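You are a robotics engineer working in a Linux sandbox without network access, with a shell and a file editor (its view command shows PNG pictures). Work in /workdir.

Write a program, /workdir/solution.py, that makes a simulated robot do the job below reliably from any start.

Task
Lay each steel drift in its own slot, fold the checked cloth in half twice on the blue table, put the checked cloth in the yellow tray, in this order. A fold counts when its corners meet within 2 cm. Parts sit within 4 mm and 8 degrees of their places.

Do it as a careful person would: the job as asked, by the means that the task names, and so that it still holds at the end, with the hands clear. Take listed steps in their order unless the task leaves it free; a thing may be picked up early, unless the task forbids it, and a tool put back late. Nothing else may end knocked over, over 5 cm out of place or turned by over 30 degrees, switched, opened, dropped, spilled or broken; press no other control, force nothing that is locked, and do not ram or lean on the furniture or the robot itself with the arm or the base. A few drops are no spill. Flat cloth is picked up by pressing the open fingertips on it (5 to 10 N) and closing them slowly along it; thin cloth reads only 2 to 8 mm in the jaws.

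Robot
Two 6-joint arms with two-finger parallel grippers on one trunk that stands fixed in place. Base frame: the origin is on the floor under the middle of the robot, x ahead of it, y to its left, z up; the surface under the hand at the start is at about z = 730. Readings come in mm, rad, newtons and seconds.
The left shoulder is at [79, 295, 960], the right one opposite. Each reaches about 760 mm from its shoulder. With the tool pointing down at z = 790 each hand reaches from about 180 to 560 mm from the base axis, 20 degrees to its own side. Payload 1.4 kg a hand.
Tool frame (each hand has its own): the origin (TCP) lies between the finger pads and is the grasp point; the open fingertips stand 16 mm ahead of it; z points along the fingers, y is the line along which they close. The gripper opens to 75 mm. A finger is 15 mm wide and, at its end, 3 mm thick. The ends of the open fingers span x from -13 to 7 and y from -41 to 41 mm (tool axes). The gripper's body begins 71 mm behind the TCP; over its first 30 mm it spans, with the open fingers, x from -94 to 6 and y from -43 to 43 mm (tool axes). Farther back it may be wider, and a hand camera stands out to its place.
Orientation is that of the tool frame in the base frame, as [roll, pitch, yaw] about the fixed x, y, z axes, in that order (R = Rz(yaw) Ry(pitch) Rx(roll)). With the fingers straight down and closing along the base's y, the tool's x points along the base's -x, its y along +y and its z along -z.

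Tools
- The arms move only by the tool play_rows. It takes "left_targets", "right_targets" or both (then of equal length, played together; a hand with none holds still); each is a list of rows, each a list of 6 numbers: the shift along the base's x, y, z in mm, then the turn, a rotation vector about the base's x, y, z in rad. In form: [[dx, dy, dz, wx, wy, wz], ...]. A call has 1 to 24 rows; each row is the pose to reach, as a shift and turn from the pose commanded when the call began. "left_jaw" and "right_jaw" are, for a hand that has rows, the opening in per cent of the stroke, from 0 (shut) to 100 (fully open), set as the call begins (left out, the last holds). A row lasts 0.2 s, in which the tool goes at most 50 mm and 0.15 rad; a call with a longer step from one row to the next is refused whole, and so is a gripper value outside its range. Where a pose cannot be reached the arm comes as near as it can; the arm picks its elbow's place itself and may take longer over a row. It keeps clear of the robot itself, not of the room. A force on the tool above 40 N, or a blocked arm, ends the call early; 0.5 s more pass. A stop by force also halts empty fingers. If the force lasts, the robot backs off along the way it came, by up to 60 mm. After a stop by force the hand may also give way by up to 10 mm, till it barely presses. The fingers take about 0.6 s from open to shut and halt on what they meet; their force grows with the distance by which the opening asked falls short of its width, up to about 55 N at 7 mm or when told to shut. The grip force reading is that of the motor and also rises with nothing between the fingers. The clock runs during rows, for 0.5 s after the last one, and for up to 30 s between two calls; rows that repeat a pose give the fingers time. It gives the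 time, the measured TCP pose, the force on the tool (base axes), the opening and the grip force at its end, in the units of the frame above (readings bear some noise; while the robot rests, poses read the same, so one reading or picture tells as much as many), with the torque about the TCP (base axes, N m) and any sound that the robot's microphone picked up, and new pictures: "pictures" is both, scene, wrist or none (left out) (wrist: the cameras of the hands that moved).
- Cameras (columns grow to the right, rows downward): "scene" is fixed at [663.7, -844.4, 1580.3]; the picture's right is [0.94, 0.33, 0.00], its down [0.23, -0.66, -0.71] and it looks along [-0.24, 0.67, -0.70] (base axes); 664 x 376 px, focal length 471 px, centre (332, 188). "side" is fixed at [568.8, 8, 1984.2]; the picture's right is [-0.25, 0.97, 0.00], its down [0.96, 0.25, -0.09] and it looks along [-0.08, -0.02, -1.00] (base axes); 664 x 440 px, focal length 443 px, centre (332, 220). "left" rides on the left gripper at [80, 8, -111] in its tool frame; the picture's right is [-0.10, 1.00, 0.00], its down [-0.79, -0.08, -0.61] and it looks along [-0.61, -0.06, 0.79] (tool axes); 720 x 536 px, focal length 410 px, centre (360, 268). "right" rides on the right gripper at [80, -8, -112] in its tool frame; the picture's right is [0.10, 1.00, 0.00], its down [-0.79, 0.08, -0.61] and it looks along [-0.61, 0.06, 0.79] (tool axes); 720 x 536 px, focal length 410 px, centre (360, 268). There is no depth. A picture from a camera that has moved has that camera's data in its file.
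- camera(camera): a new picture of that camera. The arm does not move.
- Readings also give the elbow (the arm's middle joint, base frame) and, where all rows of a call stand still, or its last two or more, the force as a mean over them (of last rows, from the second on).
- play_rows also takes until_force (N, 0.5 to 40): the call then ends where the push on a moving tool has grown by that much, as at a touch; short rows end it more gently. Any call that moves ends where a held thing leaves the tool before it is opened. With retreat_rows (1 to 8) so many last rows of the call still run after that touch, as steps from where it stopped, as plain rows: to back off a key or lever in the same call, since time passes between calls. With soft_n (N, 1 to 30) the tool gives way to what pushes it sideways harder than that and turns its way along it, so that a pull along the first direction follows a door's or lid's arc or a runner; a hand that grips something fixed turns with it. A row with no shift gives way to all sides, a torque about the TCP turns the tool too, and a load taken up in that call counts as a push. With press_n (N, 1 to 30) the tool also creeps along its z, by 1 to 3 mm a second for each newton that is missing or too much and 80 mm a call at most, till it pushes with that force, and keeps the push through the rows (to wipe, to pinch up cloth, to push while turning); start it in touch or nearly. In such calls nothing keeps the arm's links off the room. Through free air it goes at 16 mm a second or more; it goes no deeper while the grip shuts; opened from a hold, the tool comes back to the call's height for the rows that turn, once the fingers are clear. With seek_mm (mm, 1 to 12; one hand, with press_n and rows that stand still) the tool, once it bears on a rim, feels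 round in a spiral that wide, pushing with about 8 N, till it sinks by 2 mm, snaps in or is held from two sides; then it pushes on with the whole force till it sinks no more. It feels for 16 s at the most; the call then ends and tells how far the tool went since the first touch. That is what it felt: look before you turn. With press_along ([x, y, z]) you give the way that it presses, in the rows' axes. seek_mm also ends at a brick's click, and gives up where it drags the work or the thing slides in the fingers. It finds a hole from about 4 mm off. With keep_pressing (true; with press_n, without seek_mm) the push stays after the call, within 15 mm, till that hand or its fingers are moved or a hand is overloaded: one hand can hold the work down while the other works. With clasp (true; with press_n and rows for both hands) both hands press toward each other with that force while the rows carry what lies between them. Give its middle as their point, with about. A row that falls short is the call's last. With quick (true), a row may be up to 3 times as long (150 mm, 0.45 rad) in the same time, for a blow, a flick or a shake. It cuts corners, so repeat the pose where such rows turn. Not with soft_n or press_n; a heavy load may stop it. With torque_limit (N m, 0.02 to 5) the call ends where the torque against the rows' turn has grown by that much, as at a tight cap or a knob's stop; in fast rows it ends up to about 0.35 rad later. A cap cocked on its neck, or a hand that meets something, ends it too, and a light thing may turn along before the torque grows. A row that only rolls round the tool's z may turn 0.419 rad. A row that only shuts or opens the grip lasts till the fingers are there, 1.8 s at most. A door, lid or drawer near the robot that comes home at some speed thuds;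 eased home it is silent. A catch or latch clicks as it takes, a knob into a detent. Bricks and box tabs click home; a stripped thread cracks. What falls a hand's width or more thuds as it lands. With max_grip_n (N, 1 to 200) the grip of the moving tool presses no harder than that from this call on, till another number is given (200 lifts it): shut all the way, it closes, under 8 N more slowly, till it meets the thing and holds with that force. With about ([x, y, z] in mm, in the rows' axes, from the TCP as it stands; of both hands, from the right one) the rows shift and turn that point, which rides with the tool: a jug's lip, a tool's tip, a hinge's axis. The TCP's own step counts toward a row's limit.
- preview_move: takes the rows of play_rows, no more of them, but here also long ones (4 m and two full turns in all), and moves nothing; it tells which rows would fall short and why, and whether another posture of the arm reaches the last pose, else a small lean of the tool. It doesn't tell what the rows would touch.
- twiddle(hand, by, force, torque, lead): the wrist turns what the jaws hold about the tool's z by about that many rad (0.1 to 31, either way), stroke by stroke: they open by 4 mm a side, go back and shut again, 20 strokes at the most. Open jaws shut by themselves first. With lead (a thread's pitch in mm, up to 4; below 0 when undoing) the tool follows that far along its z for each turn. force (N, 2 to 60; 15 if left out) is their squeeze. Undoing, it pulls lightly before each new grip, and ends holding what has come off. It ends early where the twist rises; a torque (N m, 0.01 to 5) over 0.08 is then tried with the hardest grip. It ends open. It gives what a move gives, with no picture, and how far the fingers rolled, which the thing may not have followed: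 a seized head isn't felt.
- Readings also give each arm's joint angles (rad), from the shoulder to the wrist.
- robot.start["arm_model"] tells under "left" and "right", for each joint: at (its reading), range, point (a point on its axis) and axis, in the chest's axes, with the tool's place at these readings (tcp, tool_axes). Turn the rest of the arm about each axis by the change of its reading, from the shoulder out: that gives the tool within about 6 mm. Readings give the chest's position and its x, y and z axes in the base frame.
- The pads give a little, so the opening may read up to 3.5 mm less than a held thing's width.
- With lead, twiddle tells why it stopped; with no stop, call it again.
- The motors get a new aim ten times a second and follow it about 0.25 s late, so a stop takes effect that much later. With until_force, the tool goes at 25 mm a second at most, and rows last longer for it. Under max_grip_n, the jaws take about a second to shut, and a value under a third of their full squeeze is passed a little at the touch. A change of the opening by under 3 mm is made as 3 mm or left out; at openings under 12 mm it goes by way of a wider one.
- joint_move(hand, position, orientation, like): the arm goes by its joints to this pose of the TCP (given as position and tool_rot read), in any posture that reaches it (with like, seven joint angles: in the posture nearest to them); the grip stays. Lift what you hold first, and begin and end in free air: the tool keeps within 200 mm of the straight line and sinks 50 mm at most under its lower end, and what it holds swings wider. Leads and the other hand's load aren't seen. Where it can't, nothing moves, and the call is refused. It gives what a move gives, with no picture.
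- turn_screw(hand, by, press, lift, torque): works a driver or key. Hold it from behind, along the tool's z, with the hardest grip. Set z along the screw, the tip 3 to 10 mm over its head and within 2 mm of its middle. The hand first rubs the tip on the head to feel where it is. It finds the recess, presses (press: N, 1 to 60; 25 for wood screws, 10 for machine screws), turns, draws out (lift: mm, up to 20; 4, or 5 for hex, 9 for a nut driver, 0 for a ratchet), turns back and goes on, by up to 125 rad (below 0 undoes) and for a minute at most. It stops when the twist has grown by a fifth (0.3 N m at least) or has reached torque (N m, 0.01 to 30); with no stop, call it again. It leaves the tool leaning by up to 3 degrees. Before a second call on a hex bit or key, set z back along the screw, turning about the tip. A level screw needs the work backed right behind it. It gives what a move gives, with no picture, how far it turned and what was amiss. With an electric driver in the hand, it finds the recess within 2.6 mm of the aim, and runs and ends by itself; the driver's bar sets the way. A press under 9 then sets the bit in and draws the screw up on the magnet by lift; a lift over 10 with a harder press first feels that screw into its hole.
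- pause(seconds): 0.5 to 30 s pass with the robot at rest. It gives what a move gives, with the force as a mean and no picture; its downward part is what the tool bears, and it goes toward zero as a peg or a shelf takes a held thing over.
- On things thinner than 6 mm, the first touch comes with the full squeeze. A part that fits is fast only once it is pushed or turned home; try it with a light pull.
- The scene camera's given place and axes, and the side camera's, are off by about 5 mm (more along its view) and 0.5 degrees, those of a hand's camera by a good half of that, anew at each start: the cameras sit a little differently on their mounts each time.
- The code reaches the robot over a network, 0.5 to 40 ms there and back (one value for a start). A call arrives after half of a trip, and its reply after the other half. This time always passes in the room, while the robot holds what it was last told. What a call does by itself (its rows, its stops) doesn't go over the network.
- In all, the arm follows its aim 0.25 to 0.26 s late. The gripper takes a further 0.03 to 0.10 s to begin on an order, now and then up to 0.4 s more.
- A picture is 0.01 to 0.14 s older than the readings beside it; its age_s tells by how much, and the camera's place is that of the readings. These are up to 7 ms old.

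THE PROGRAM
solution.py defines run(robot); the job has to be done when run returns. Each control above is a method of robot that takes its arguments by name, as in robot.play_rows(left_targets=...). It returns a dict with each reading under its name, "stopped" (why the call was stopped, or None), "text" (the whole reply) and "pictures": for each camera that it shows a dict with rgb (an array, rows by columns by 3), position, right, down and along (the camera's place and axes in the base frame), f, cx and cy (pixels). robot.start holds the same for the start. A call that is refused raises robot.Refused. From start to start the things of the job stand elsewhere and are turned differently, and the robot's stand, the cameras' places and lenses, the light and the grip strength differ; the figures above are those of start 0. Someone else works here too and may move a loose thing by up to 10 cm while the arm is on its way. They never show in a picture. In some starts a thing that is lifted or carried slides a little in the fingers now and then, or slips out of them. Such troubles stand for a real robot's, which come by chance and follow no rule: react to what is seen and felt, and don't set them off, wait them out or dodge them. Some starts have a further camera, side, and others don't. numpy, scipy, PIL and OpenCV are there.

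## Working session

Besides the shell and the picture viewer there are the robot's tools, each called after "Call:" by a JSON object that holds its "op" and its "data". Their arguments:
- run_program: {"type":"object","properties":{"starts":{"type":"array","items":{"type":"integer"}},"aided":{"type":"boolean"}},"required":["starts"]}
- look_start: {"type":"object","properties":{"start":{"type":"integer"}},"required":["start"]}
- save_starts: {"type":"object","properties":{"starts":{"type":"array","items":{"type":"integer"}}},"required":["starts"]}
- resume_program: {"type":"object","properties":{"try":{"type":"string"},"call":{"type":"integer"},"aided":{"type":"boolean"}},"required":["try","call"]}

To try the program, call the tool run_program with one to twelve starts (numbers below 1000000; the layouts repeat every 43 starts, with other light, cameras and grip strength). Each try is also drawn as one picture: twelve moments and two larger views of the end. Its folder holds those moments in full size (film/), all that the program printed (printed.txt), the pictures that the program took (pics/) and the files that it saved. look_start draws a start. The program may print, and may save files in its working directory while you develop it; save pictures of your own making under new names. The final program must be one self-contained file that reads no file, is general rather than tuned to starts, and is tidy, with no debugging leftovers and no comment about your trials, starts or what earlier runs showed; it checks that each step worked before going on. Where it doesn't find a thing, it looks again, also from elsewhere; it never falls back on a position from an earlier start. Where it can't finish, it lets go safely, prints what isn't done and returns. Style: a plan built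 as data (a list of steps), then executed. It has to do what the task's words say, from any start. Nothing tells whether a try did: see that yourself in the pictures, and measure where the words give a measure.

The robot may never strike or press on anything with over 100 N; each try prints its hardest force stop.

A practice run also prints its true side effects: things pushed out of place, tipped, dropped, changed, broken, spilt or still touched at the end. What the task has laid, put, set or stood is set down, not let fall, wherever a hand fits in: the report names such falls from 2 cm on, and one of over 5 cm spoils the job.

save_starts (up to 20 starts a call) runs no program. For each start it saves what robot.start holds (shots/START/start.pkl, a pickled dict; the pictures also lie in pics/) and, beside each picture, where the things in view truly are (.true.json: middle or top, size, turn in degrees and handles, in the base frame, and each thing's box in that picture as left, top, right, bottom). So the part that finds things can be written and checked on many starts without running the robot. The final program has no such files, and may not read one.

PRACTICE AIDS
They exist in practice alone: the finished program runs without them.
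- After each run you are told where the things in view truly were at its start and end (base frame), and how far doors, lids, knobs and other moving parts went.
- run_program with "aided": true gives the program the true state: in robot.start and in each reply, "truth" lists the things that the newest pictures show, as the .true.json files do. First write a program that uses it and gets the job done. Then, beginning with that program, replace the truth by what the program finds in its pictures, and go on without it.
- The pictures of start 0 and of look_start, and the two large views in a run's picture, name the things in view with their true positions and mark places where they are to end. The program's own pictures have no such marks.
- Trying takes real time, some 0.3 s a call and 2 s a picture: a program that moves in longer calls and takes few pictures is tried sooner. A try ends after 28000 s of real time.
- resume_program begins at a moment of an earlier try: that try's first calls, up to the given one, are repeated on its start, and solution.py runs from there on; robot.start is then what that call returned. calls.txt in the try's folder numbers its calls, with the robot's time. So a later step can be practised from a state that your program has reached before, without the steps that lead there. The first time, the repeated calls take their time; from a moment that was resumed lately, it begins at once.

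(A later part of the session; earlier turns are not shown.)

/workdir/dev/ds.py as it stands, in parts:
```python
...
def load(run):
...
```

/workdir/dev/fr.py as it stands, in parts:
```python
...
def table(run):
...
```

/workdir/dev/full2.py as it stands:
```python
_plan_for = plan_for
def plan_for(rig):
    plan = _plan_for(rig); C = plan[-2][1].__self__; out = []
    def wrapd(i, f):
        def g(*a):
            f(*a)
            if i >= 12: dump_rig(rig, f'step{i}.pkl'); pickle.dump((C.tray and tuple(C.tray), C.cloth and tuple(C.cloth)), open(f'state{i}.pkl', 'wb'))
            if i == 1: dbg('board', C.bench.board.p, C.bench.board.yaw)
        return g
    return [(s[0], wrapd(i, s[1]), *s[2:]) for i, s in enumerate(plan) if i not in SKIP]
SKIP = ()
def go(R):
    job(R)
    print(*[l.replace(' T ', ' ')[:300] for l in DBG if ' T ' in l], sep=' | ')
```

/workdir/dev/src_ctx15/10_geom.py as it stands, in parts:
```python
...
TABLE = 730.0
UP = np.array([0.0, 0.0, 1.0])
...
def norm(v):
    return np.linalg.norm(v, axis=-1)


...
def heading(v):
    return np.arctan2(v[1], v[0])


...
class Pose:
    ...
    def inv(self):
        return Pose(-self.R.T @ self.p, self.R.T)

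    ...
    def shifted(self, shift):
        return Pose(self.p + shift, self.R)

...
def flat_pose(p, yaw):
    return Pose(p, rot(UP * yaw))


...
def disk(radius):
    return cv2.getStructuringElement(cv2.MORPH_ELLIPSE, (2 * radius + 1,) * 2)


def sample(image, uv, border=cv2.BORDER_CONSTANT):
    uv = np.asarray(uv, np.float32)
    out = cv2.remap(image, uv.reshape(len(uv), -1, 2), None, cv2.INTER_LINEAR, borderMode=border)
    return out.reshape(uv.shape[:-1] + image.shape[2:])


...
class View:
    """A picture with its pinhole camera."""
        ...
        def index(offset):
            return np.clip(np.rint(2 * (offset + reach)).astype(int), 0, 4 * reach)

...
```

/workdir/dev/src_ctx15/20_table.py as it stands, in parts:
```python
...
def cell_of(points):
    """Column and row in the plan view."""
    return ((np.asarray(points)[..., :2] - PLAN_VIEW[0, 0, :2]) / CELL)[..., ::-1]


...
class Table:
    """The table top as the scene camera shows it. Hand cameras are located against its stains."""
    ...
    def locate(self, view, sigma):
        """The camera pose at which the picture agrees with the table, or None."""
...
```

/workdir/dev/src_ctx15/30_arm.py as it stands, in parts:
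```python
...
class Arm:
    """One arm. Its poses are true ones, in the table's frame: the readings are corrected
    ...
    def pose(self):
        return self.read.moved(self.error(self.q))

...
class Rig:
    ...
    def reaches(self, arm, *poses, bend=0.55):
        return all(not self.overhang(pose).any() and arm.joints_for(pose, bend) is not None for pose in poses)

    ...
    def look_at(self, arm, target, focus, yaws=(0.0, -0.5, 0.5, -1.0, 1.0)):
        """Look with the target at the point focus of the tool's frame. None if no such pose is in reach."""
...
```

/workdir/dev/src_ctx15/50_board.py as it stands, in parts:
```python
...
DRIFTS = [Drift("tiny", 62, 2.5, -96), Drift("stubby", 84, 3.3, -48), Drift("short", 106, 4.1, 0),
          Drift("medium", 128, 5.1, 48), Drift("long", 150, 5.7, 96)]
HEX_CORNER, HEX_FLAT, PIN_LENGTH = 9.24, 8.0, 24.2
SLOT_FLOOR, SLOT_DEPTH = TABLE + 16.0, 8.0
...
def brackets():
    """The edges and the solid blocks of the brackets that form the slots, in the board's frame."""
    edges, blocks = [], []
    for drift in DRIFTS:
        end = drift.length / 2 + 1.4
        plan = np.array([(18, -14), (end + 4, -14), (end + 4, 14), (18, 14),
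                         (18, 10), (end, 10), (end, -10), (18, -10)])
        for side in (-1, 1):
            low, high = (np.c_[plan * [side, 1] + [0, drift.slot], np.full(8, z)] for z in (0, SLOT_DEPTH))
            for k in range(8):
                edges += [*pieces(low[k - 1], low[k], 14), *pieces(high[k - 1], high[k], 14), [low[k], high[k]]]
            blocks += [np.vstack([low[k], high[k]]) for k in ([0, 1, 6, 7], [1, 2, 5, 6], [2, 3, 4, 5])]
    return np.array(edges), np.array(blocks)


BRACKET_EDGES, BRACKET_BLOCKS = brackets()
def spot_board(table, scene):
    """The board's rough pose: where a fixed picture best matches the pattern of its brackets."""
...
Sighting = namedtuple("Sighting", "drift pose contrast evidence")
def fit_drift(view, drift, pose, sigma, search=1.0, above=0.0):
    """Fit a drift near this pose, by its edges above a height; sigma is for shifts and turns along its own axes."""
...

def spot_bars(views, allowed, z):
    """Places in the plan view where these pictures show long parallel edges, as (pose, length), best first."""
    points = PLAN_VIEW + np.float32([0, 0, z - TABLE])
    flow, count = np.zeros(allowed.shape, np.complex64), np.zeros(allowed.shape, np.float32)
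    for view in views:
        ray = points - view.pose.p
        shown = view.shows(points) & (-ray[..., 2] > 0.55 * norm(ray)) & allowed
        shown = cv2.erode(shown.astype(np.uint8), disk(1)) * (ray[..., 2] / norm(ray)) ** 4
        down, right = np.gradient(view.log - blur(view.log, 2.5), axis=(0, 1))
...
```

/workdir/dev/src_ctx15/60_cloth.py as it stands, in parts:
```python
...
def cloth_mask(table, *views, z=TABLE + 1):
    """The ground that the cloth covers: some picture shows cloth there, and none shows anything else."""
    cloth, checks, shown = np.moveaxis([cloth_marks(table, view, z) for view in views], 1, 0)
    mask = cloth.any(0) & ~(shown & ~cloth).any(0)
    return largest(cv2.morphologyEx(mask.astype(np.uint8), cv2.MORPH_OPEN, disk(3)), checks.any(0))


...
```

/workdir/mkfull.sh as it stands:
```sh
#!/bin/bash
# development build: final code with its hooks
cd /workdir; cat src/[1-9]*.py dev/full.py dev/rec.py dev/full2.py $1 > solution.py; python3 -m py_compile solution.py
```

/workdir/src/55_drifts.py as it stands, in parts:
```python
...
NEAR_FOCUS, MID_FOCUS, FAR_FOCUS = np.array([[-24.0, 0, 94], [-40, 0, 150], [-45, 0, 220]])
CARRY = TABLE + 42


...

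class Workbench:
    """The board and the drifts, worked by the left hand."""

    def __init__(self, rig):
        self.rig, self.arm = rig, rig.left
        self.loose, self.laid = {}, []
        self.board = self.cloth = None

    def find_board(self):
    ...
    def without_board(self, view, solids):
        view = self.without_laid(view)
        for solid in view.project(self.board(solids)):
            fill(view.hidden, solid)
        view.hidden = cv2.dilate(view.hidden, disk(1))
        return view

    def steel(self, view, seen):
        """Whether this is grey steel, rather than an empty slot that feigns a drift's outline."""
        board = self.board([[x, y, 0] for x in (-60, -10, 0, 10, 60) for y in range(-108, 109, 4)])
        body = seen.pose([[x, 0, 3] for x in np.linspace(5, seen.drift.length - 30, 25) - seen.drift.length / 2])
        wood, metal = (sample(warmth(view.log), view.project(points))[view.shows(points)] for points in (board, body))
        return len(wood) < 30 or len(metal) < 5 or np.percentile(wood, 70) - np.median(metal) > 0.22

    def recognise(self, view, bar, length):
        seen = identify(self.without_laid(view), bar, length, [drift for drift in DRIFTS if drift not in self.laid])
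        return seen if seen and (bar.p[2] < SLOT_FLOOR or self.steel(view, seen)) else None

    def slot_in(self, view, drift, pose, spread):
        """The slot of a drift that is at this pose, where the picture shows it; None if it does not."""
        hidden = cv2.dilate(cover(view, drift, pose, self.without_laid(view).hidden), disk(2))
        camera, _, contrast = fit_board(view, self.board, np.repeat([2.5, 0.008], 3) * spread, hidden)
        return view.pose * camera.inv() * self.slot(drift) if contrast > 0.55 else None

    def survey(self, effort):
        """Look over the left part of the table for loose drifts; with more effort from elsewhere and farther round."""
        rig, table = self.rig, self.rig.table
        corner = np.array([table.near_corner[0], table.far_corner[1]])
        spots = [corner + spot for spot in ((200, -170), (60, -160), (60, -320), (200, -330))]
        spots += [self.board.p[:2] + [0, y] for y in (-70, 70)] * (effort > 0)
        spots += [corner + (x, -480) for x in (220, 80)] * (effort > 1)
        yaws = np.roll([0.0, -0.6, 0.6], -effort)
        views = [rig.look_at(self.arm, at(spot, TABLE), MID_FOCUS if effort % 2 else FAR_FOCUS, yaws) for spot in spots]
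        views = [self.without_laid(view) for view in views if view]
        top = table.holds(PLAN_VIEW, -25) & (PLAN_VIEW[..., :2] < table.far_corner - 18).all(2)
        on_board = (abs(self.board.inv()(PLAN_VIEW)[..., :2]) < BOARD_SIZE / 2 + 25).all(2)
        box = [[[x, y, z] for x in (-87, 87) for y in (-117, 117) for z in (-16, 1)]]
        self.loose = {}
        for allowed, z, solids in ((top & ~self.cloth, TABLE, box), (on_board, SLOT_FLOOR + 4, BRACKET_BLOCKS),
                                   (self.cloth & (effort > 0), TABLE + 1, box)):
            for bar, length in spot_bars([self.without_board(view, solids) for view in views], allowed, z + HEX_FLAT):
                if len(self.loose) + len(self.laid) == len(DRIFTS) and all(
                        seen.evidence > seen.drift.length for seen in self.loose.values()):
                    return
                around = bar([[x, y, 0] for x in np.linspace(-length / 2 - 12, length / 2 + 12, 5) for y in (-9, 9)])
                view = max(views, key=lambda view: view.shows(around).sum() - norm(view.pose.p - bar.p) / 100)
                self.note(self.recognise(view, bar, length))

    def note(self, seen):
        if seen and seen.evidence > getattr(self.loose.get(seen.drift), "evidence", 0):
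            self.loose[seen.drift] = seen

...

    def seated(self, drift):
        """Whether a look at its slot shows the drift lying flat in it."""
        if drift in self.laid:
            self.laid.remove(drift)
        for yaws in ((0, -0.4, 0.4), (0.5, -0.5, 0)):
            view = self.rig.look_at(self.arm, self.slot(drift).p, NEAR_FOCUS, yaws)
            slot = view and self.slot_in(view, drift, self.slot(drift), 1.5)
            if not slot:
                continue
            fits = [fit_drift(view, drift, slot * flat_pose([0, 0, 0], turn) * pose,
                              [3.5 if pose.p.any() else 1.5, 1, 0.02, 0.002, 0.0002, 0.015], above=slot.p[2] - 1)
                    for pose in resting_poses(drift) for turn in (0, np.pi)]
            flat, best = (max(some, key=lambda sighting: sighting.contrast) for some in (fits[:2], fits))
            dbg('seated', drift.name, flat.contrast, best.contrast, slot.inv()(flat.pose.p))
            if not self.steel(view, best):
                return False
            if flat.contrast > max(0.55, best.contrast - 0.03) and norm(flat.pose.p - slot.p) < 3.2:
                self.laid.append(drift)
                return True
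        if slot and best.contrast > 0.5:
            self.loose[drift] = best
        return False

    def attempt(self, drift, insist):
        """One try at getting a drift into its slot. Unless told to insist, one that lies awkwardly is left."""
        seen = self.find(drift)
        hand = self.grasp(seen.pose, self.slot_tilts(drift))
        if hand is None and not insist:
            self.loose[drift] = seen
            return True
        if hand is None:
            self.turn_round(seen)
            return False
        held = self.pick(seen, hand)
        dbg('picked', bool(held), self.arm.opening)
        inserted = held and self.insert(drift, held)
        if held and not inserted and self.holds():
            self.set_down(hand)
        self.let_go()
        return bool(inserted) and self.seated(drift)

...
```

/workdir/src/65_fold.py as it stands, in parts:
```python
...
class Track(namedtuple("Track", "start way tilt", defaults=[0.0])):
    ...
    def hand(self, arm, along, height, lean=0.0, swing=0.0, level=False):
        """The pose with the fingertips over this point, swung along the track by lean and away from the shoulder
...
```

View /workdir/dev/m1.png

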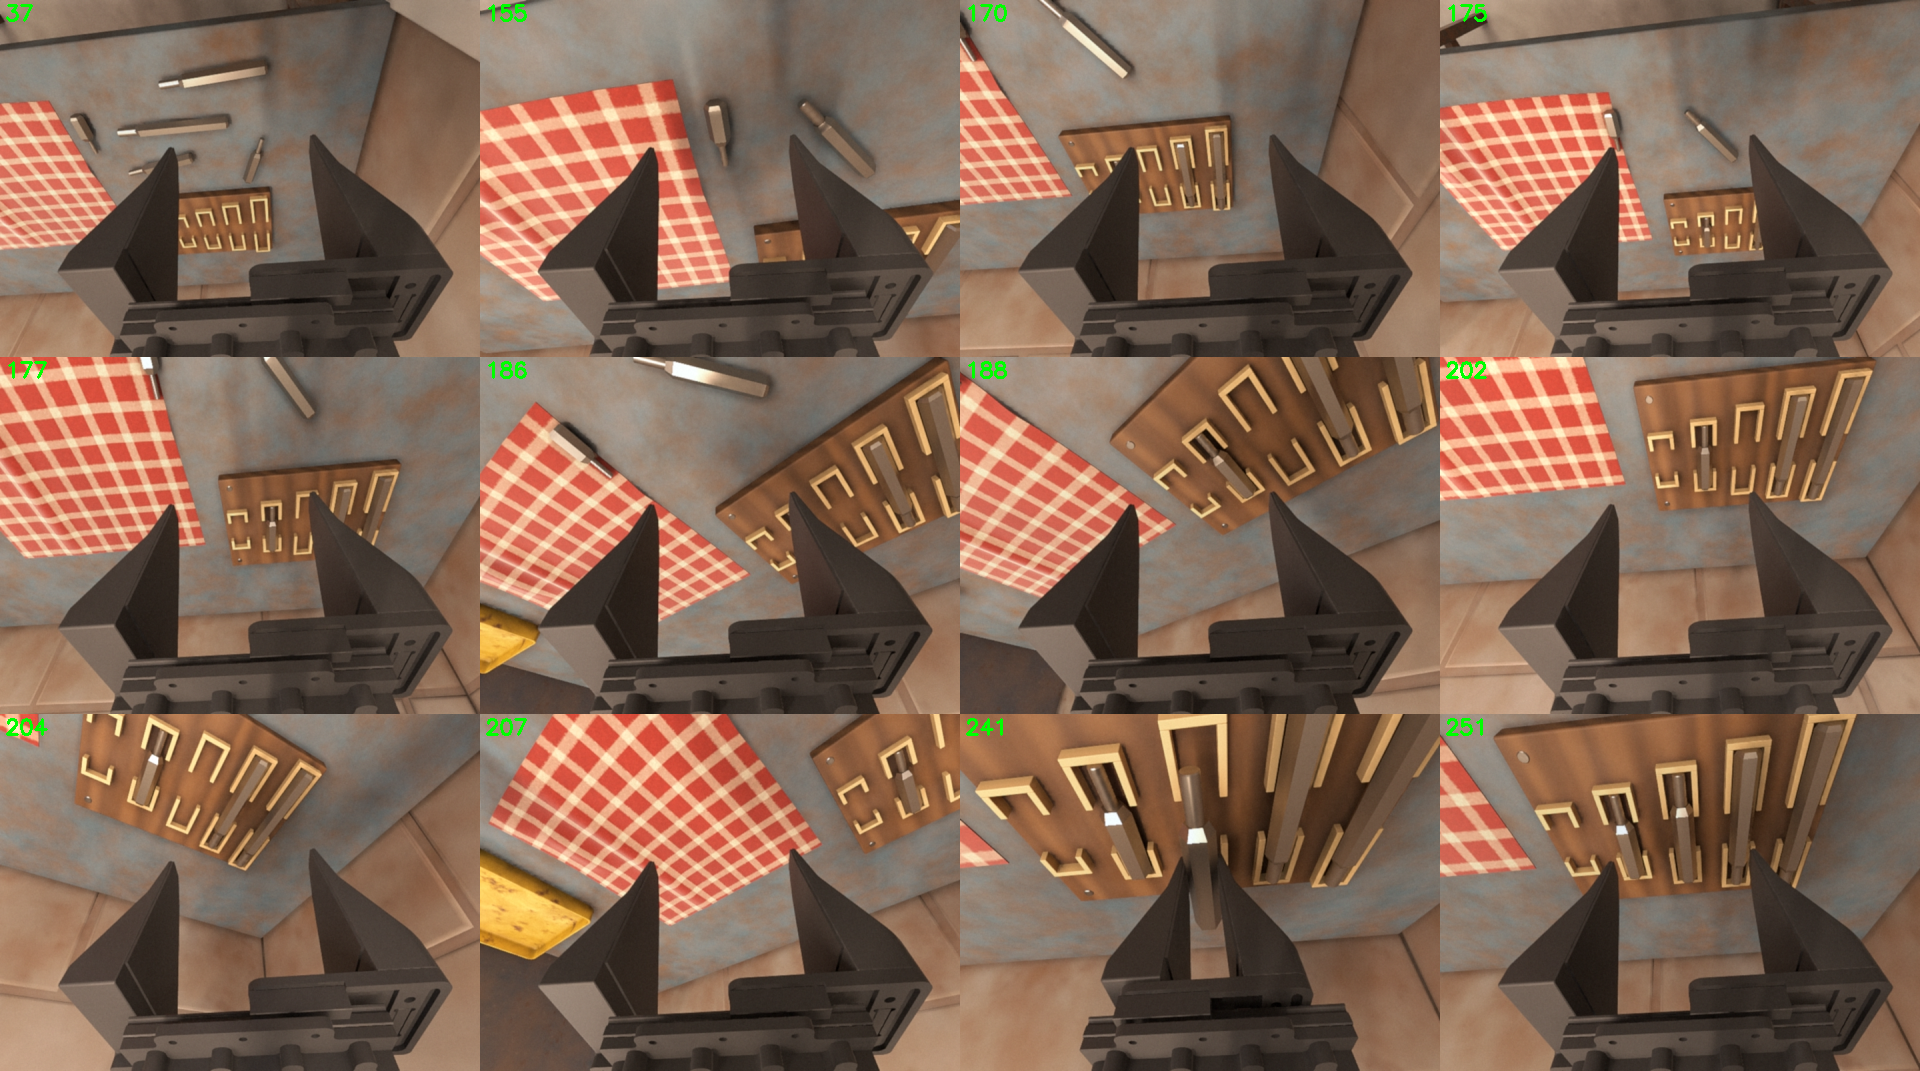

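```bash
cd /workdir; python3 - <<'E'
p='src/55_drifts.py'; s=open(p).read()
def rep(a,b,n=1):
    global s
    assert s.count(a)==n,(a,s.count(a)); s=s.replace(a,b)
rep('''class Workbench:''','''def without_checks(view):
    """The picture's red alone, in which the cloth looks plain."""
    view = copy.copy(view)
    view.log = view.log[..., [0, 0, 0]]
    return view


class Workbench:''')
rep('''    def recognise(self, view, bar, length):
''','''    def recognise(self, view, bar, length):
        if bar.p[2] < SLOT_FLOOR and sample(np.float32(self.cloth), cell_of(bar.p[None, :2]))[0] > 0:
            view = without_checks(view)
''')
rep('''        for allowed, z, solids in ((top & ~self.cloth, TABLE, box), (on_board, SLOT_FLOOR + 4, BRACKET_BLOCKS),
                                   (self.cloth & (effort > 0), TABLE + 1, box)):
            for bar, length in spot_bars([self.without_board(view, solids) for view in views], allowed, z + HEX_FLAT):
''','''        on_cloth = cv2.dilate(np.uint8(self.cloth), disk(12)) > 0
        bare = [self.without_board(view, box) for view in views]
        zones = [(bare, top & ~self.cloth, TABLE),
                 ([self.without_board(view, BRACKET_BLOCKS) for view in views], on_board, SLOT_FLOOR + 4),
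                 ([without_checks(view) for view in bare], on_cloth, TABLE + 1)]
        for pictures, allowed, z in zones:
            for bar, length in spot_bars(pictures, allowed, z + HEX_FLAT):
''')
open(p,'w').write(s)
E
sed -n 1,118p src/10_geom.py; cat src/20_table.py; cat runs/107_start152/pics/175_left.json; ls runs/107_start152/pics | grep scene
```

```text
import copy
import itertools
import re
from collections import namedtuple

import cv2
import numpy as np
from scipy.ndimage import gaussian_filter1d
from scipy.optimize import least_squares
from scipy.spatial.transform import Rotation

TABLE = 730.0
UP = np.array([0.0, 0.0, 1.0])


class Trouble(Exception):
    """A step cannot be finished."""


# ---------------------------------------------------------------- geometry

def rot(vector):
    return cv2.Rodrigues(np.asarray(vector, float))[0]


def rotvec(matrix):
    return Rotation.from_matrix(matrix).as_rotvec()


def norm(v):
    return np.linalg.norm(v, axis=-1)


def unit(v):
    return np.asarray(v, float) / (norm(v)[..., None] + 1e-12)


def heading(v):
    return np.arctan2(v[1], v[0])


def toward(angle):
    return np.array([np.cos(angle), np.sin(angle)])


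def wrap(angle, period=2 * np.pi):
    return (angle + period / 2) % period - period / 2


def at(xy, z):
    return np.array([xy[0], xy[1], z], float)


class Pose:
    """A frame: origin p and axes in the columns of R."""

    def __init__(self, p, R):
        self.p, self.R = np.array(p, float), np.array(R, float)

    def __call__(self, points):
        return np.asarray(points, float) @ self.R.T + self.p

    def __mul__(self, other):
        return Pose(self(other.p), self.R @ other.R)

    def inv(self):
        return Pose(-self.R.T @ self.p, self.R.T)

    def moved(self, step):
        """Shifted by step[:3] and turned by step[3:], both in the outer axes."""
        return Pose(self.p + step[:3], rot(step[3:]) @ self.R)

    def shifted(self, shift):
        return Pose(self.p + shift, self.R)

    def step_to(self, other):
        return np.r_[other.p - self.p, rotvec(other.R @ self.R.T)]

    @property
    def yaw(self):
        return heading(self.R[:, 0])


def flat_pose(p, yaw):
    return Pose(p, rot(UP * yaw))


# ---------------------------------------------------------------- pictures

def blur(image, sigma):
    return cv2.GaussianBlur(image, (0, 0), sigma)


def masked_blur(image, weight, sigma):
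    return blur(image * weight, sigma) / (blur(weight, sigma) + 1e-4)


def disk(radius):
    return cv2.getStructuringElement(cv2.MORPH_ELLIPSE, (2 * radius + 1,) * 2)


def sample(image, uv, border=cv2.BORDER_CONSTANT):
    uv = np.asarray(uv, np.float32)
    out = cv2.remap(image, uv.reshape(len(uv), -1, 2), None, cv2.INTER_LINEAR, borderMode=border)
    return out.reshape(uv.shape[:-1] + image.shape[2:])


def fill(mask, uv, value=1):
    """Paint the convex hull of image points."""
    hull = cv2.convexHull(np.clip(uv * 8, -3e4, 3e4).astype(np.int32).reshape(-1, 2))
    cv2.fillConvexPoly(mask, hull, value, shift=3)
    return mask


class View:
    """A picture with its pinhole camera."""

    def __init__(self, picture):


# ---------------------------------------------------------------- the table top as a reference

CELL = 2.0
PLAN_VIEW = np.dstack(np.meshgrid(np.arange(120, 980, CELL), np.arange(-700, 700, CELL), TABLE,
                                  indexing="ij")).astype(np.float32)
TABLE_SIZE = np.array([580.0, 1000.0])


def cell_of(points):
    """Column and row in the plan view."""
    return ((np.asarray(points)[..., :2] - PLAN_VIEW[0, 0, :2]) / CELL)[..., ::-1]


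def point_of(cells):
    return np.asarray(cells, float)[..., ::-1] * CELL + PLAN_VIEW[0, 0, :2]


def warmth(log):
    """Red against blue: shows the table's stains and ignores shadows."""
    return log[..., 0] - log[..., 2]


def smooth_part(view, scale):
    """Pixels away from sharp edges, and so from the things on the table."""
    light = blur(view.log.mean(2), scale)
    slope = np.hypot(cv2.Sobel(light, cv2.CV_32F, 1, 0), cv2.Sobel(light, cv2.CV_32F, 0, 1)) / 8
    sharp = cv2.morphologyEx((slope > 0.035).astype(np.uint8), cv2.MORPH_CLOSE, disk(round(5 * scale)))
    return ((cv2.dilate(sharp, disk(round(2 * scale))) | view.hidden) == 0).astype(np.float32)


def shift_of_stains(slope, ray):
    """How the tint seen along each ray answers to a shift and turn of the camera."""
    slope = np.c_[slope, -(slope * ray[:, :2]).sum(1) / ray[:, 2]]
    return np.c_[slope, np.cross(ray, slope)]


Fix = namedtuple("Fix", "pose covariance agreement scene_tilt")


class Table:
    """The table top as the scene camera shows it. Hand cameras are located against its stains."""

    def __init__(self, scene):
        self.eye = scene.pose
        tint = sample(warmth(scene.log), scene.project(PLAN_VIEW))
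        xs, ys = PLAN_VIEW[:, 0, 0], PLAN_VIEW[0, :, 1]
        far = self.wall(xs, np.median(tint[:, abs(ys) < 300], 1), 740)
        self.far_corner = np.array([far, self.wall(ys, np.median(tint[abs(xs - far + 80) < 60], 0), 380)])
        self.near_corner = self.far_corner - TABLE_SIZE
        self.top = self.holds(PLAN_VIEW, 12)
        self.tint = np.median(tint[self.top & (PLAN_VIEW[..., 1] > -250)])
        self.sum, self.weight = np.zeros_like(tint), np.zeros_like(tint)
        self.add(scene)

    @staticmethod
    def wall(places, tint, beyond):
        rise = gaussian_filter1d(tint, 2, order=1)
        return places[np.argmax(rise * (places > beyond))]

    def holds(self, points, margin=0.0):
        xy = np.asarray(points)[..., :2]
        return ((xy > self.near_corner + margin) & (xy < self.far_corner - margin)).all(-1)

    def add(self, scene):
        """Take in the bare table that this picture shows."""
        uv = scene.project(PLAN_VIEW)
        tint, light = sample(warmth(scene.log), uv), sample(scene.log.mean(2), uv)
        other = (blur(tint, 1.5) > self.tint + 0.3) | (light < np.median(light[self.top]) - 0.6)
        other = cv2.morphologyEx(other.astype(np.uint8), cv2.MORPH_OPEN, disk(2))
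        other = cv2.dilate(cv2.morphologyEx(other, cv2.MORPH_CLOSE, disk(8)), disk(4))
        bare = self.top & (other == 0) & (sample(smooth_part(scene, 0.6), uv) > 0.9)
        _, labels, stats, _ = cv2.connectedComponentsWithStats(bare.astype(np.uint8))
        bare &= stats[labels, cv2.CC_STAT_AREA] > 400
        self.sum += tint * bare
        self.weight += bare

    def locate(self, view, sigma):
        """The camera pose at which the picture agrees with the table, or None."""
        tint, usable = blur(warmth(view.log), 1.2), smooth_part(view, 1.4)
        seen = np.argwhere(sample(usable, view.project(PLAN_VIEW[::8, ::8])) * self.weight[::8, ::8]) * 8
        if len(seen) < 30:
            return None
        low, high = np.maximum(seen.min(0) - 24, 0), seen.max(0) + 24
        box = np.s_[low[0]:high[0], low[1]:high[1]]
        points, known = PLAN_VIEW[box], self.weight[box] > 0
        stains = self.sum[box] / np.maximum(self.weight[box], 1)
        prior = np.diag(1 / np.asarray(sigma, float) ** 2)
        x = np.zeros(6)
        for scale in [8] * 5 * int(sigma[0] > 8) + [4, 4, 4, 2, 2, 1, 1, 1]:
            pose = view.pose.moved(x)
            uv = view.seen_from(pose).project(points)
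            ray = points - pose.p.astype(np.float32)
            both = (known & (sample(usable, uv) > 0.9) & (-ray[..., 2] > 0.35 * norm(ray))).astype(np.float32)

            def shrink(image):
                return cv2.resize(image, None, fx=1 / scale, fy=1 / scale, interpolation=cv2.INTER_AREA)

            weight = shrink(both)
            use = weight > 0.5
            if use.sum() < 25:
                return None
            a, b = (shrink(image * both) / (weight + 1e-6) for image in (sample(tint, uv), stains))
            fine_a, fine_b = masked_blur(a, weight, 1.2), masked_blur(b, weight, 1.2)
            a, b = fine_a - masked_blur(a, weight, 6), fine_b - masked_blur(b, weight, 6)
            gain = np.median(abs(b[use])) / (np.median(abs(a[use])) + 1e-9)
            error = a * gain - b
            local = masked_blur(error ** 2, weight, 2.5)[use]
            noise = np.median(local) + 1e-9
            fit = 1 / (1 + (local / noise / 2) ** 2)
            slope = np.stack(np.gradient((fine_a * gain + fine_b) / 2, CELL * scale), -1)[use]
            ray = shrink(ray)[use]
            jac = shift_of_stains(slope, ray)
            trust = fit / noise / 25
            information = jac.T @ (jac * trust[:, None]) + prior
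            x = x + np.linalg.solve(information, jac.T @ (error[use] * trust) - prior @ x)
        a, b = a[use], b[use]
        agreement = (fit * a * b).sum() / np.sqrt((fit * a * a).sum() * (fit * b * b).sum() + 1e-18)
        covariance = np.linalg.inv(information)
        tilt = -shift_of_stains(slope, ray + pose.p - self.eye.p)[:, 3:5]
        tilt = np.c_[tilt, error[use]]
        tilt -= jac @ np.linalg.solve(information - 0.99 * prior, jac.T @ (tilt * trust[:, None]))
        return Fix(view.pose.moved(x), covariance, agreement, tilt[:, :2].T @ (tilt * trust[:, None]))
{"position": [176.8, 138.6, 1052.7], "right": [0.1431, 0.9885, 0.048], "down": [0.7546, -0.1404, 0.641], "along": [0.6404, -0.0555, -0.7661], "f": 409.6, "cx": 360.0, "cy": 268.0, "age_s": 0.04}000_scene.json
000_scene.png
002_scene.json
002_scene.png
030_scene.json
030_scene.png
```

```bash
cd /workdir; cat > dev/t102.py <<'E'
import glob,json,sys
exec(''.join(open(f).read() for f in sorted(glob.glob('src/[1-9]*.py'))))
def dbg(*a): print(*a)
D='runs/107_start152/pics/'
def pic(n):
    d=json.load(open(D+n+'.json')); d['rgb']=cv2.imread(D+n+'.png')[:,:,::-1].copy(); return d
import pickle
log=pickle.load(open('runs/108_start152/log.pkl','rb')); arm=Arm('left',log[0][2])
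scene=View(pic('030_scene')); table=Table(scene)
def view(n):
    p=pic(f'{n:03d}_left'); v=arm.view(p); v.pose=View(p).pose
    for k in range(2):
        f=table.locate(v,[30]*3+[.08]*3); v.pose=f.pose
    print(n,round(f.agreement,2)); return v
class R: pass
rig=R(); rig.left=arm; rig.table=table
B=Workbench(rig); B.cloth=cv2.dilate(cloth_mask(table,scene).astype(np.uint8),disk(5))>0; B.board=spot_board(table,scene)[1]; B.laid=[DRIFTS[i] for i in (1,3,4)]
for group in ((170,172,175,177),(180,182,184,186,188,191),(193,196,198,200,202,204,207,209)):
    V=[view(n) for n in group]; it=iter(V+[None]*9); rig.look_at=lambda *a: next(it)
    rec=B.recognise
    def r2(v,bar,l):
        s=rec(v,bar,l); print('  bar',bar.p.round(),l,s and (s.drift.name,s.pose.p.round(),round(s.contrast,2),round(s.evidence/s.drift.length,2))); return s
    B.recognise=r2; B.survey(2); B.recognise=rec
    print({d.name:s.pose.p.round() for d,s in B.loose.items()})
E
python3 dev/t102.py
```

```text
170 0.94
172 0.93
175 0.95
177 0.95
  bar [239. -34. 738.] 150 None
  bar [382. 154. 738.] 106 ('short', array([380., 153., 738.]), np.float32(0.54), np.float64(0.98))
  bar [237. 128. 738.] 150 None
  bar [239. 290. 738.] 150 None
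  bar [693. -31. 738.] 128 None
  bar [712. 129. 738.] 62 None
  bar [ 240. -152.  738.] 62 None
  bar [480. 188. 758.] 150 None
  bar [572. 210. 758.] 128 None
  bar [572. 162. 758.] 128 None
  bar [570. 256. 758.] 128 None
  bar [564.  74. 758.] 150 None
  bar [572. 298. 758.] 150 ('short', array([563., 289., 757.]), np.float32(0.72), np.float64(0.8))
  bar [572. 116. 758.] 84 None
  bar [406.  30. 739.] 150 ('short', array([381.,  23., 739.]), np.float32(0.47), np.float64(0.79))
  bar [552.  34. 739.] 106 None
  bar [ 618. -188.  739.] 128 None
  bar [552. -20. 739.] 84 None
  bar [616. -44. 739.] 62 None
  bar [548. -92. 739.] 84 None
  bar [ 514. -128.  739.] 84 None
  bar [ 294. -132.  739.] 84 None
  bar [ 482. -166.  739.] 84 None
  bar [296. -18. 739.] 84 None
  bar [ 566. -164.  739.] 62 None
  bar [478. -58. 739.] 84 None
  bar [564. -56. 739.] 62 None
{'short': array([380., 153., 738.])}
180 0.92
182 0.92
184 0.92
186 0.95
188 0.96
191 0.94
  bar [238. -81. 738.] 150 None
  bar [238.  81. 738.] 150 None
  bar [238. 245. 738.] 150 None
  bar [378. 156. 738.] 106 ('short', array([381., 153., 738.]), np.float32(0.62), np.float64(1.04))
  bar [647. -75. 738.] 62 None
  bar [482. 226. 758.] 150 None
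  bar [568. 302. 758.] 128 None
  bar [482. 108. 758.] 62 None
  bar [576. 258. 758.] 128 None
  bar [576. 222. 758.] 128 ('short', array([564., 229., 755.]), np.float32(0.71), np.float64(0.61))
  bar [648. 146. 758.] 106 None
  bar [550.  46. 758.] 84 None
  bar [546.  82. 758.] 84 None
  bar [407.  30. 739.] 150 None
  bar [555.  38. 739.] 106 None
  bar [617. -31. 739.] 84 None
  bar [299. -82. 739.] 128 None
  bar [533. -74. 739.] 84 None
  bar [ 393. -108.  739.] 84 None
  bar [ 429. -108.  739.] 84 None
  bar [ 359. -126.  739.] 62 None
  bar [566. -59. 739.] 62 None
{'short': array([381., 153., 738.])}
193 0.94
196 0.93
198 0.94
200 0.95
202 0.96
204 0.95
207 0.96
209 0.96
  bar [239. 340. 738.] 150 None
  bar [ 433. -362.  738.] 150 ('short', array([ 450., -357.,  738.]), np.float32(0.49), np.float64(0.64))
  bar [ 239. -198.  738.] 150 ('short', array([ 235., -195.,  738.]), np.float32(0.55), np.float64(0.6))
  bar [239. 178. 738.] 150 None
  bar [380. 153. 738.] 106 ('short', array([381., 153., 738.]), np.float32(0.6), np.float64(1.31))
  bar [ 405. -332.  738.] 150 ('short', array([ 427., -345.,  738.]), np.float32(0.47), np.float64(0.8))
  bar [760. 229. 738.] 128 None
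  bar [776. -19. 738.] 62 None
  bar [239.  60. 738.] 62 None
  bar [239. -80. 738.] 62 None
  bar [756. 290. 738.] 62 None
  bar [482. 156. 758.] 150 None
  bar [570. 258. 758.] 150 None
  bar [572. 210. 758.] 128 None
  bar [568.  70. 758.] 128 None
  bar [578. 160. 758.] 106 None
  bar [478. 274. 758.] 62 None
  bar [ 546. -228.  739.] 150 None
  bar [407.  28. 739.] 150 None
  bar [ 429. -272.  739.] 150 None
  bar [ 615. -182.  739.] 150 None
  bar [613. -42. 739.] 106 None
  bar [555.  34. 739.] 106 None
  bar [ 562. -165.  739.] 62 None
  bar [547. -26. 739.] 84 None
  bar [547. -94. 739.] 84 None
  bar [547. -60. 739.] 84 None
  bar [443. -62. 739.] 84 None
  bar [297. -22. 739.] 84 None
  bar [ 429. -194.  739.] 62 None
  bar [ 393. -182.  739.] 84 None
  bar [ 479. -130.  739.] 84 None
{'short': array([381., 153., 738.])}
```

```bash
cd /workdir; python3 - <<'E'
def rep(a,b,n=1):
    global s
    assert s.count(a)==n,(a,s.count(a)); s=s.replace(a,b)
p='src/50_board.py'; s=open(p).read()
rep('def spot_bars(views, allowed, z):','def spot_bars(views, allowed, z, drifts):')
rep('''            for drift in DRIFTS:
                _, score''','''            for drift in drifts:
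                _, score''')
open(p,'w').write(s)
p='src/55_drifts.py'; s=open(p).read()
rep('''            for bar, length in spot_bars(pictures, allowed, z + HEX_FLAT):
                if len(self.loose) + len(self.laid) == len(DRIFTS) and all(
                        seen.evidence > seen.drift.length for seen in self.loose.values()):
                    return
''','''            for bar, length in spot_bars(pictures, allowed, z + HEX_FLAT, self.missing()):
                if not self.missing():
                    return
''')
rep('''    def note(self, seen):''','''    def missing(self):
        """The drifts that are neither laid nor seen beyond doubt."""
        return [drift for drift in DRIFTS
                if drift not in self.laid and (drift not in self.loose or self.loose[drift].evidence < drift.length)]

    def note(self, seen):''')
open(p,'w').write(s)
E
sed -i 's/(1,3,4)/(1,2,3,4)/' dev/t102.py;  python3 dev/t102.py | grep -v None
```

```text
170 0.94
172 0.93
175 0.95
177 0.95
  bar [395. 163. 738.] 62 ('tiny', array([397., 164., 738.]), np.float32(0.52), np.float64(1.07))
{'tiny': array([397., 164., 738.])}
180 0.92
182 0.92
184 0.92
186 0.95
188 0.96
191 0.94
  bar [386. 165. 738.] 62 ('tiny', array([398., 167., 738.]), np.float32(0.52), np.float64(1.08))
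{'tiny': array([398., 167., 738.])}
193 0.94
196 0.93
198 0.94
200 0.95
202 0.96
204 0.95
207 0.96
209 0.96
  bar [ 475. -362.  738.] 62 ('tiny', array([ 471., -358.,  738.]), np.float32(0.47), np.float64(0.56))
  bar [241. 374. 738.] 62 ('tiny', array([238., 364., 738.]), np.float32(0.49), np.float64(0.61))
  bar [ 239. -170.  738.] 62 ('tiny', array([ 234., -167.,  738.]), np.float32(0.61), np.float64(0.76))
  bar [ 443. -332.  738.] 62 ('tiny', array([ 446., -333.,  738.]), np.float32(0.48), np.float64(0.71))
  bar [363.  26. 739.] 62 ('tiny', array([359.,  23., 739.]), np.float32(0.59), np.float64(1.17))
{'tiny': array([359.,  23., 739.])}
```

```bash
cd /workdir; sed -i 's/^for group in .*/for group in ((253,255,257,260),(262,264,266,268,270,273),(275,277,279,281,284,286,288,290),(292,294,297,299,301,303,305,307)):/' dev/t102.py;  python3 dev/t102.py | grep -v None
```

```text
253 0.96
255 0.94
257 0.93
260 0.95
  bar [514. 300. 758.] 62 ('tiny', array([511., 291., 757.]), np.float32(0.65), np.float64(0.92))
  bar [362.  28. 739.] 62 ('tiny', array([359.,  22., 739.]), np.float32(0.65), np.float64(1.54))
{'tiny': array([359.,  22., 739.])}
262 0.95
264 0.92
266 0.92
268 0.91
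270 0.95
273 0.96
  bar [237. 133. 738.] 62 ('tiny', array([242., 136., 738.]), np.float32(0.47), np.float64(0.7))
  bar [612. 222. 758.] 62 ('tiny', array([609., 227., 757.]), np.float32(0.72), np.float64(1.03))
{'tiny': array([609., 227., 757.])}
275 0.93
277 0.97
279 0.94
281 0.94
284 0.94
286 0.95
288 0.96
290 0.95
  bar [242. 379. 738.] 62 ('tiny', array([238., 370., 738.]), np.float32(0.49), np.float64(0.73))
  bar [239. 279. 738.] 62 ('tiny', array([234., 284., 738.]), np.float32(0.47), np.float64(0.68))
  bar [364.  24. 739.] 62 ('tiny', array([359.,  23., 739.]), np.float32(0.58), np.float64(1.14))
{'tiny': array([359.,  23., 739.])}
292 0.96
294 0.96
297 0.93
299 0.91
301 0.93
303 0.94
305 0.96
307 0.94
  bar [ 475. -362.  738.] 62 ('tiny', array([ 472., -358.,  738.]), np.float32(0.48), np.float64(0.61))
  bar [ 239. -241.  738.] 62 ('tiny', array([ 237., -235.,  738.]), np.float32(0.48), np.float64(0.61))
  bar [530. 270. 758.] 62 ('tiny', array([526., 273., 758.]), np.float32(0.7), np.float64(1.08))
{'tiny': array([526., 273., 758.])}
```

```bash
cd /workdir; python3 - <<'E'
def rep(a,b,n=1):
    global s
    assert s.count(a)==n,(a,s.count(a)); s=s.replace(a,b)
p='src/55_drifts.py'; s=open(p).read()
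rep('''        zones = [(bare, top & ~self.cloth, TABLE),
                 ([self.without_board(view, BRACKET_BLOCKS) for view in views], on_board, SLOT_FLOOR + 4),
                 ([without_checks(view) for view in bare], on_cloth, TABLE + 1)]
''','''        zones = [(bare, top & ~self.cloth, TABLE), ([without_checks(view) for view in bare], on_cloth, TABLE + 1),
                 ([self.without_board(view, BRACKET_BLOCKS) for view in views], on_board, SLOT_FLOOR + 4)]
''')
a=s.index('    def seated(self, drift):'); b=s.index('    def attempt(')
s=s[:a]+'''    def seated(self, drift):
        """Whether the drift lies flat in its slot. A look along the slot may settle that; else one from the side does."""
        if drift in self.laid:
            self.laid.remove(drift)
        flat = best = None
        for yaws in ((0, -0.4, 0.4), (1.1, -1.1, 0.8, -0.8, 0.5, -0.5, 0)):
            view = self.rig.look_at(self.arm, self.slot(drift).p, NEAR_FOCUS, yaws)
            slot = view and self.slot_in(view, drift, self.slot(drift), 1.5)
            if not slot:
                continue
            fits = [fit_drift(view, drift, slot * flat_pose([0, 0, 0], turn) * pose,
                              [3.5 if pose.p.any() else 1.5, 1, 0.02, 0.002, 0.0002, 0.015], above=slot.p[2] - 1)
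                    for pose in resting_poses(drift) for turn in (0, np.pi)]
            flat, best = (max(some, key=lambda sighting: sighting.contrast) for some in (fits[:2], fits))
            dbg('seated', drift.name, flat.contrast, best.contrast, slot.inv()(flat.pose.p), heading(-self.arm.pose.R[:, 0]))
            if not self.steel(view, best):
                return False
            if flat.contrast < max(0.55, best.contrast - 0.03) or norm(flat.pose.p - slot.p) > 3.2:
                flat = None
            elif flat.contrast > max(SURE, best.contrast - 0.025):
                break
        if flat:
            self.laid.append(drift)
        elif best and best.contrast > 0.5:
            self.loose[drift] = best
        return bool(flat)

'''+s[b:]
rep('CARRY = TABLE + 42','CARRY = TABLE + 42\nSURE = 0.62')
open(p,'w').write(s)
E
cat > dev/x3.py <<'E'
SKIP = range(12, 17); SURE = 2.0
import random
_pick = Workbench.pick; _seen_n = {}
def _pick2(s, seen, hand):
    d = seen.drift; k = _seen_n[d.name] = _seen_n.get(d.name, 0) + 1
    if k == 1 and seen.pose.p[2] < 742 and random.random() < 0.45:
        off = random.choice([-1, 1]) * random.uniform(12, max(13, d.length / 2 - (12 if d.length > 70 else 10)))
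        off = min(off, d.length / 2 - 28)
        h = hand.shifted(seen.pose.R[:, 0] * off)
        if s.rig.reaches(s.arm, h, h.shifted(UP * 45)):
            blind = random.random() < 0.4; _BLIND[:] = [blind]
            dbg('T inject', d.name, round(off), 'blind' * blind)
            return _pick(s, seen._replace(pose=seen.pose.shifted(seen.pose.R[:, 0] * off)), h)
    return _pick(s, seen, hand)
Workbench.pick = _pick2
_BLIND = [False]; _ih = Workbench.in_hand
def _ih2(s, view, drift, held, spread):
    seen = _ih(s, view, drift, held, spread)
    if _BLIND[0]:
        _BLIND[0] = False; dbg('would', seen.contrast, (s.arm.pose * held).inv()(seen.pose.p)); return Sighting(drift, s.arm.pose * held, 0.6, 100)
    return seen
Workbench.in_hand = _ih2
E
./mkfull.sh dev/x3.py
```

```text
(no output)
```

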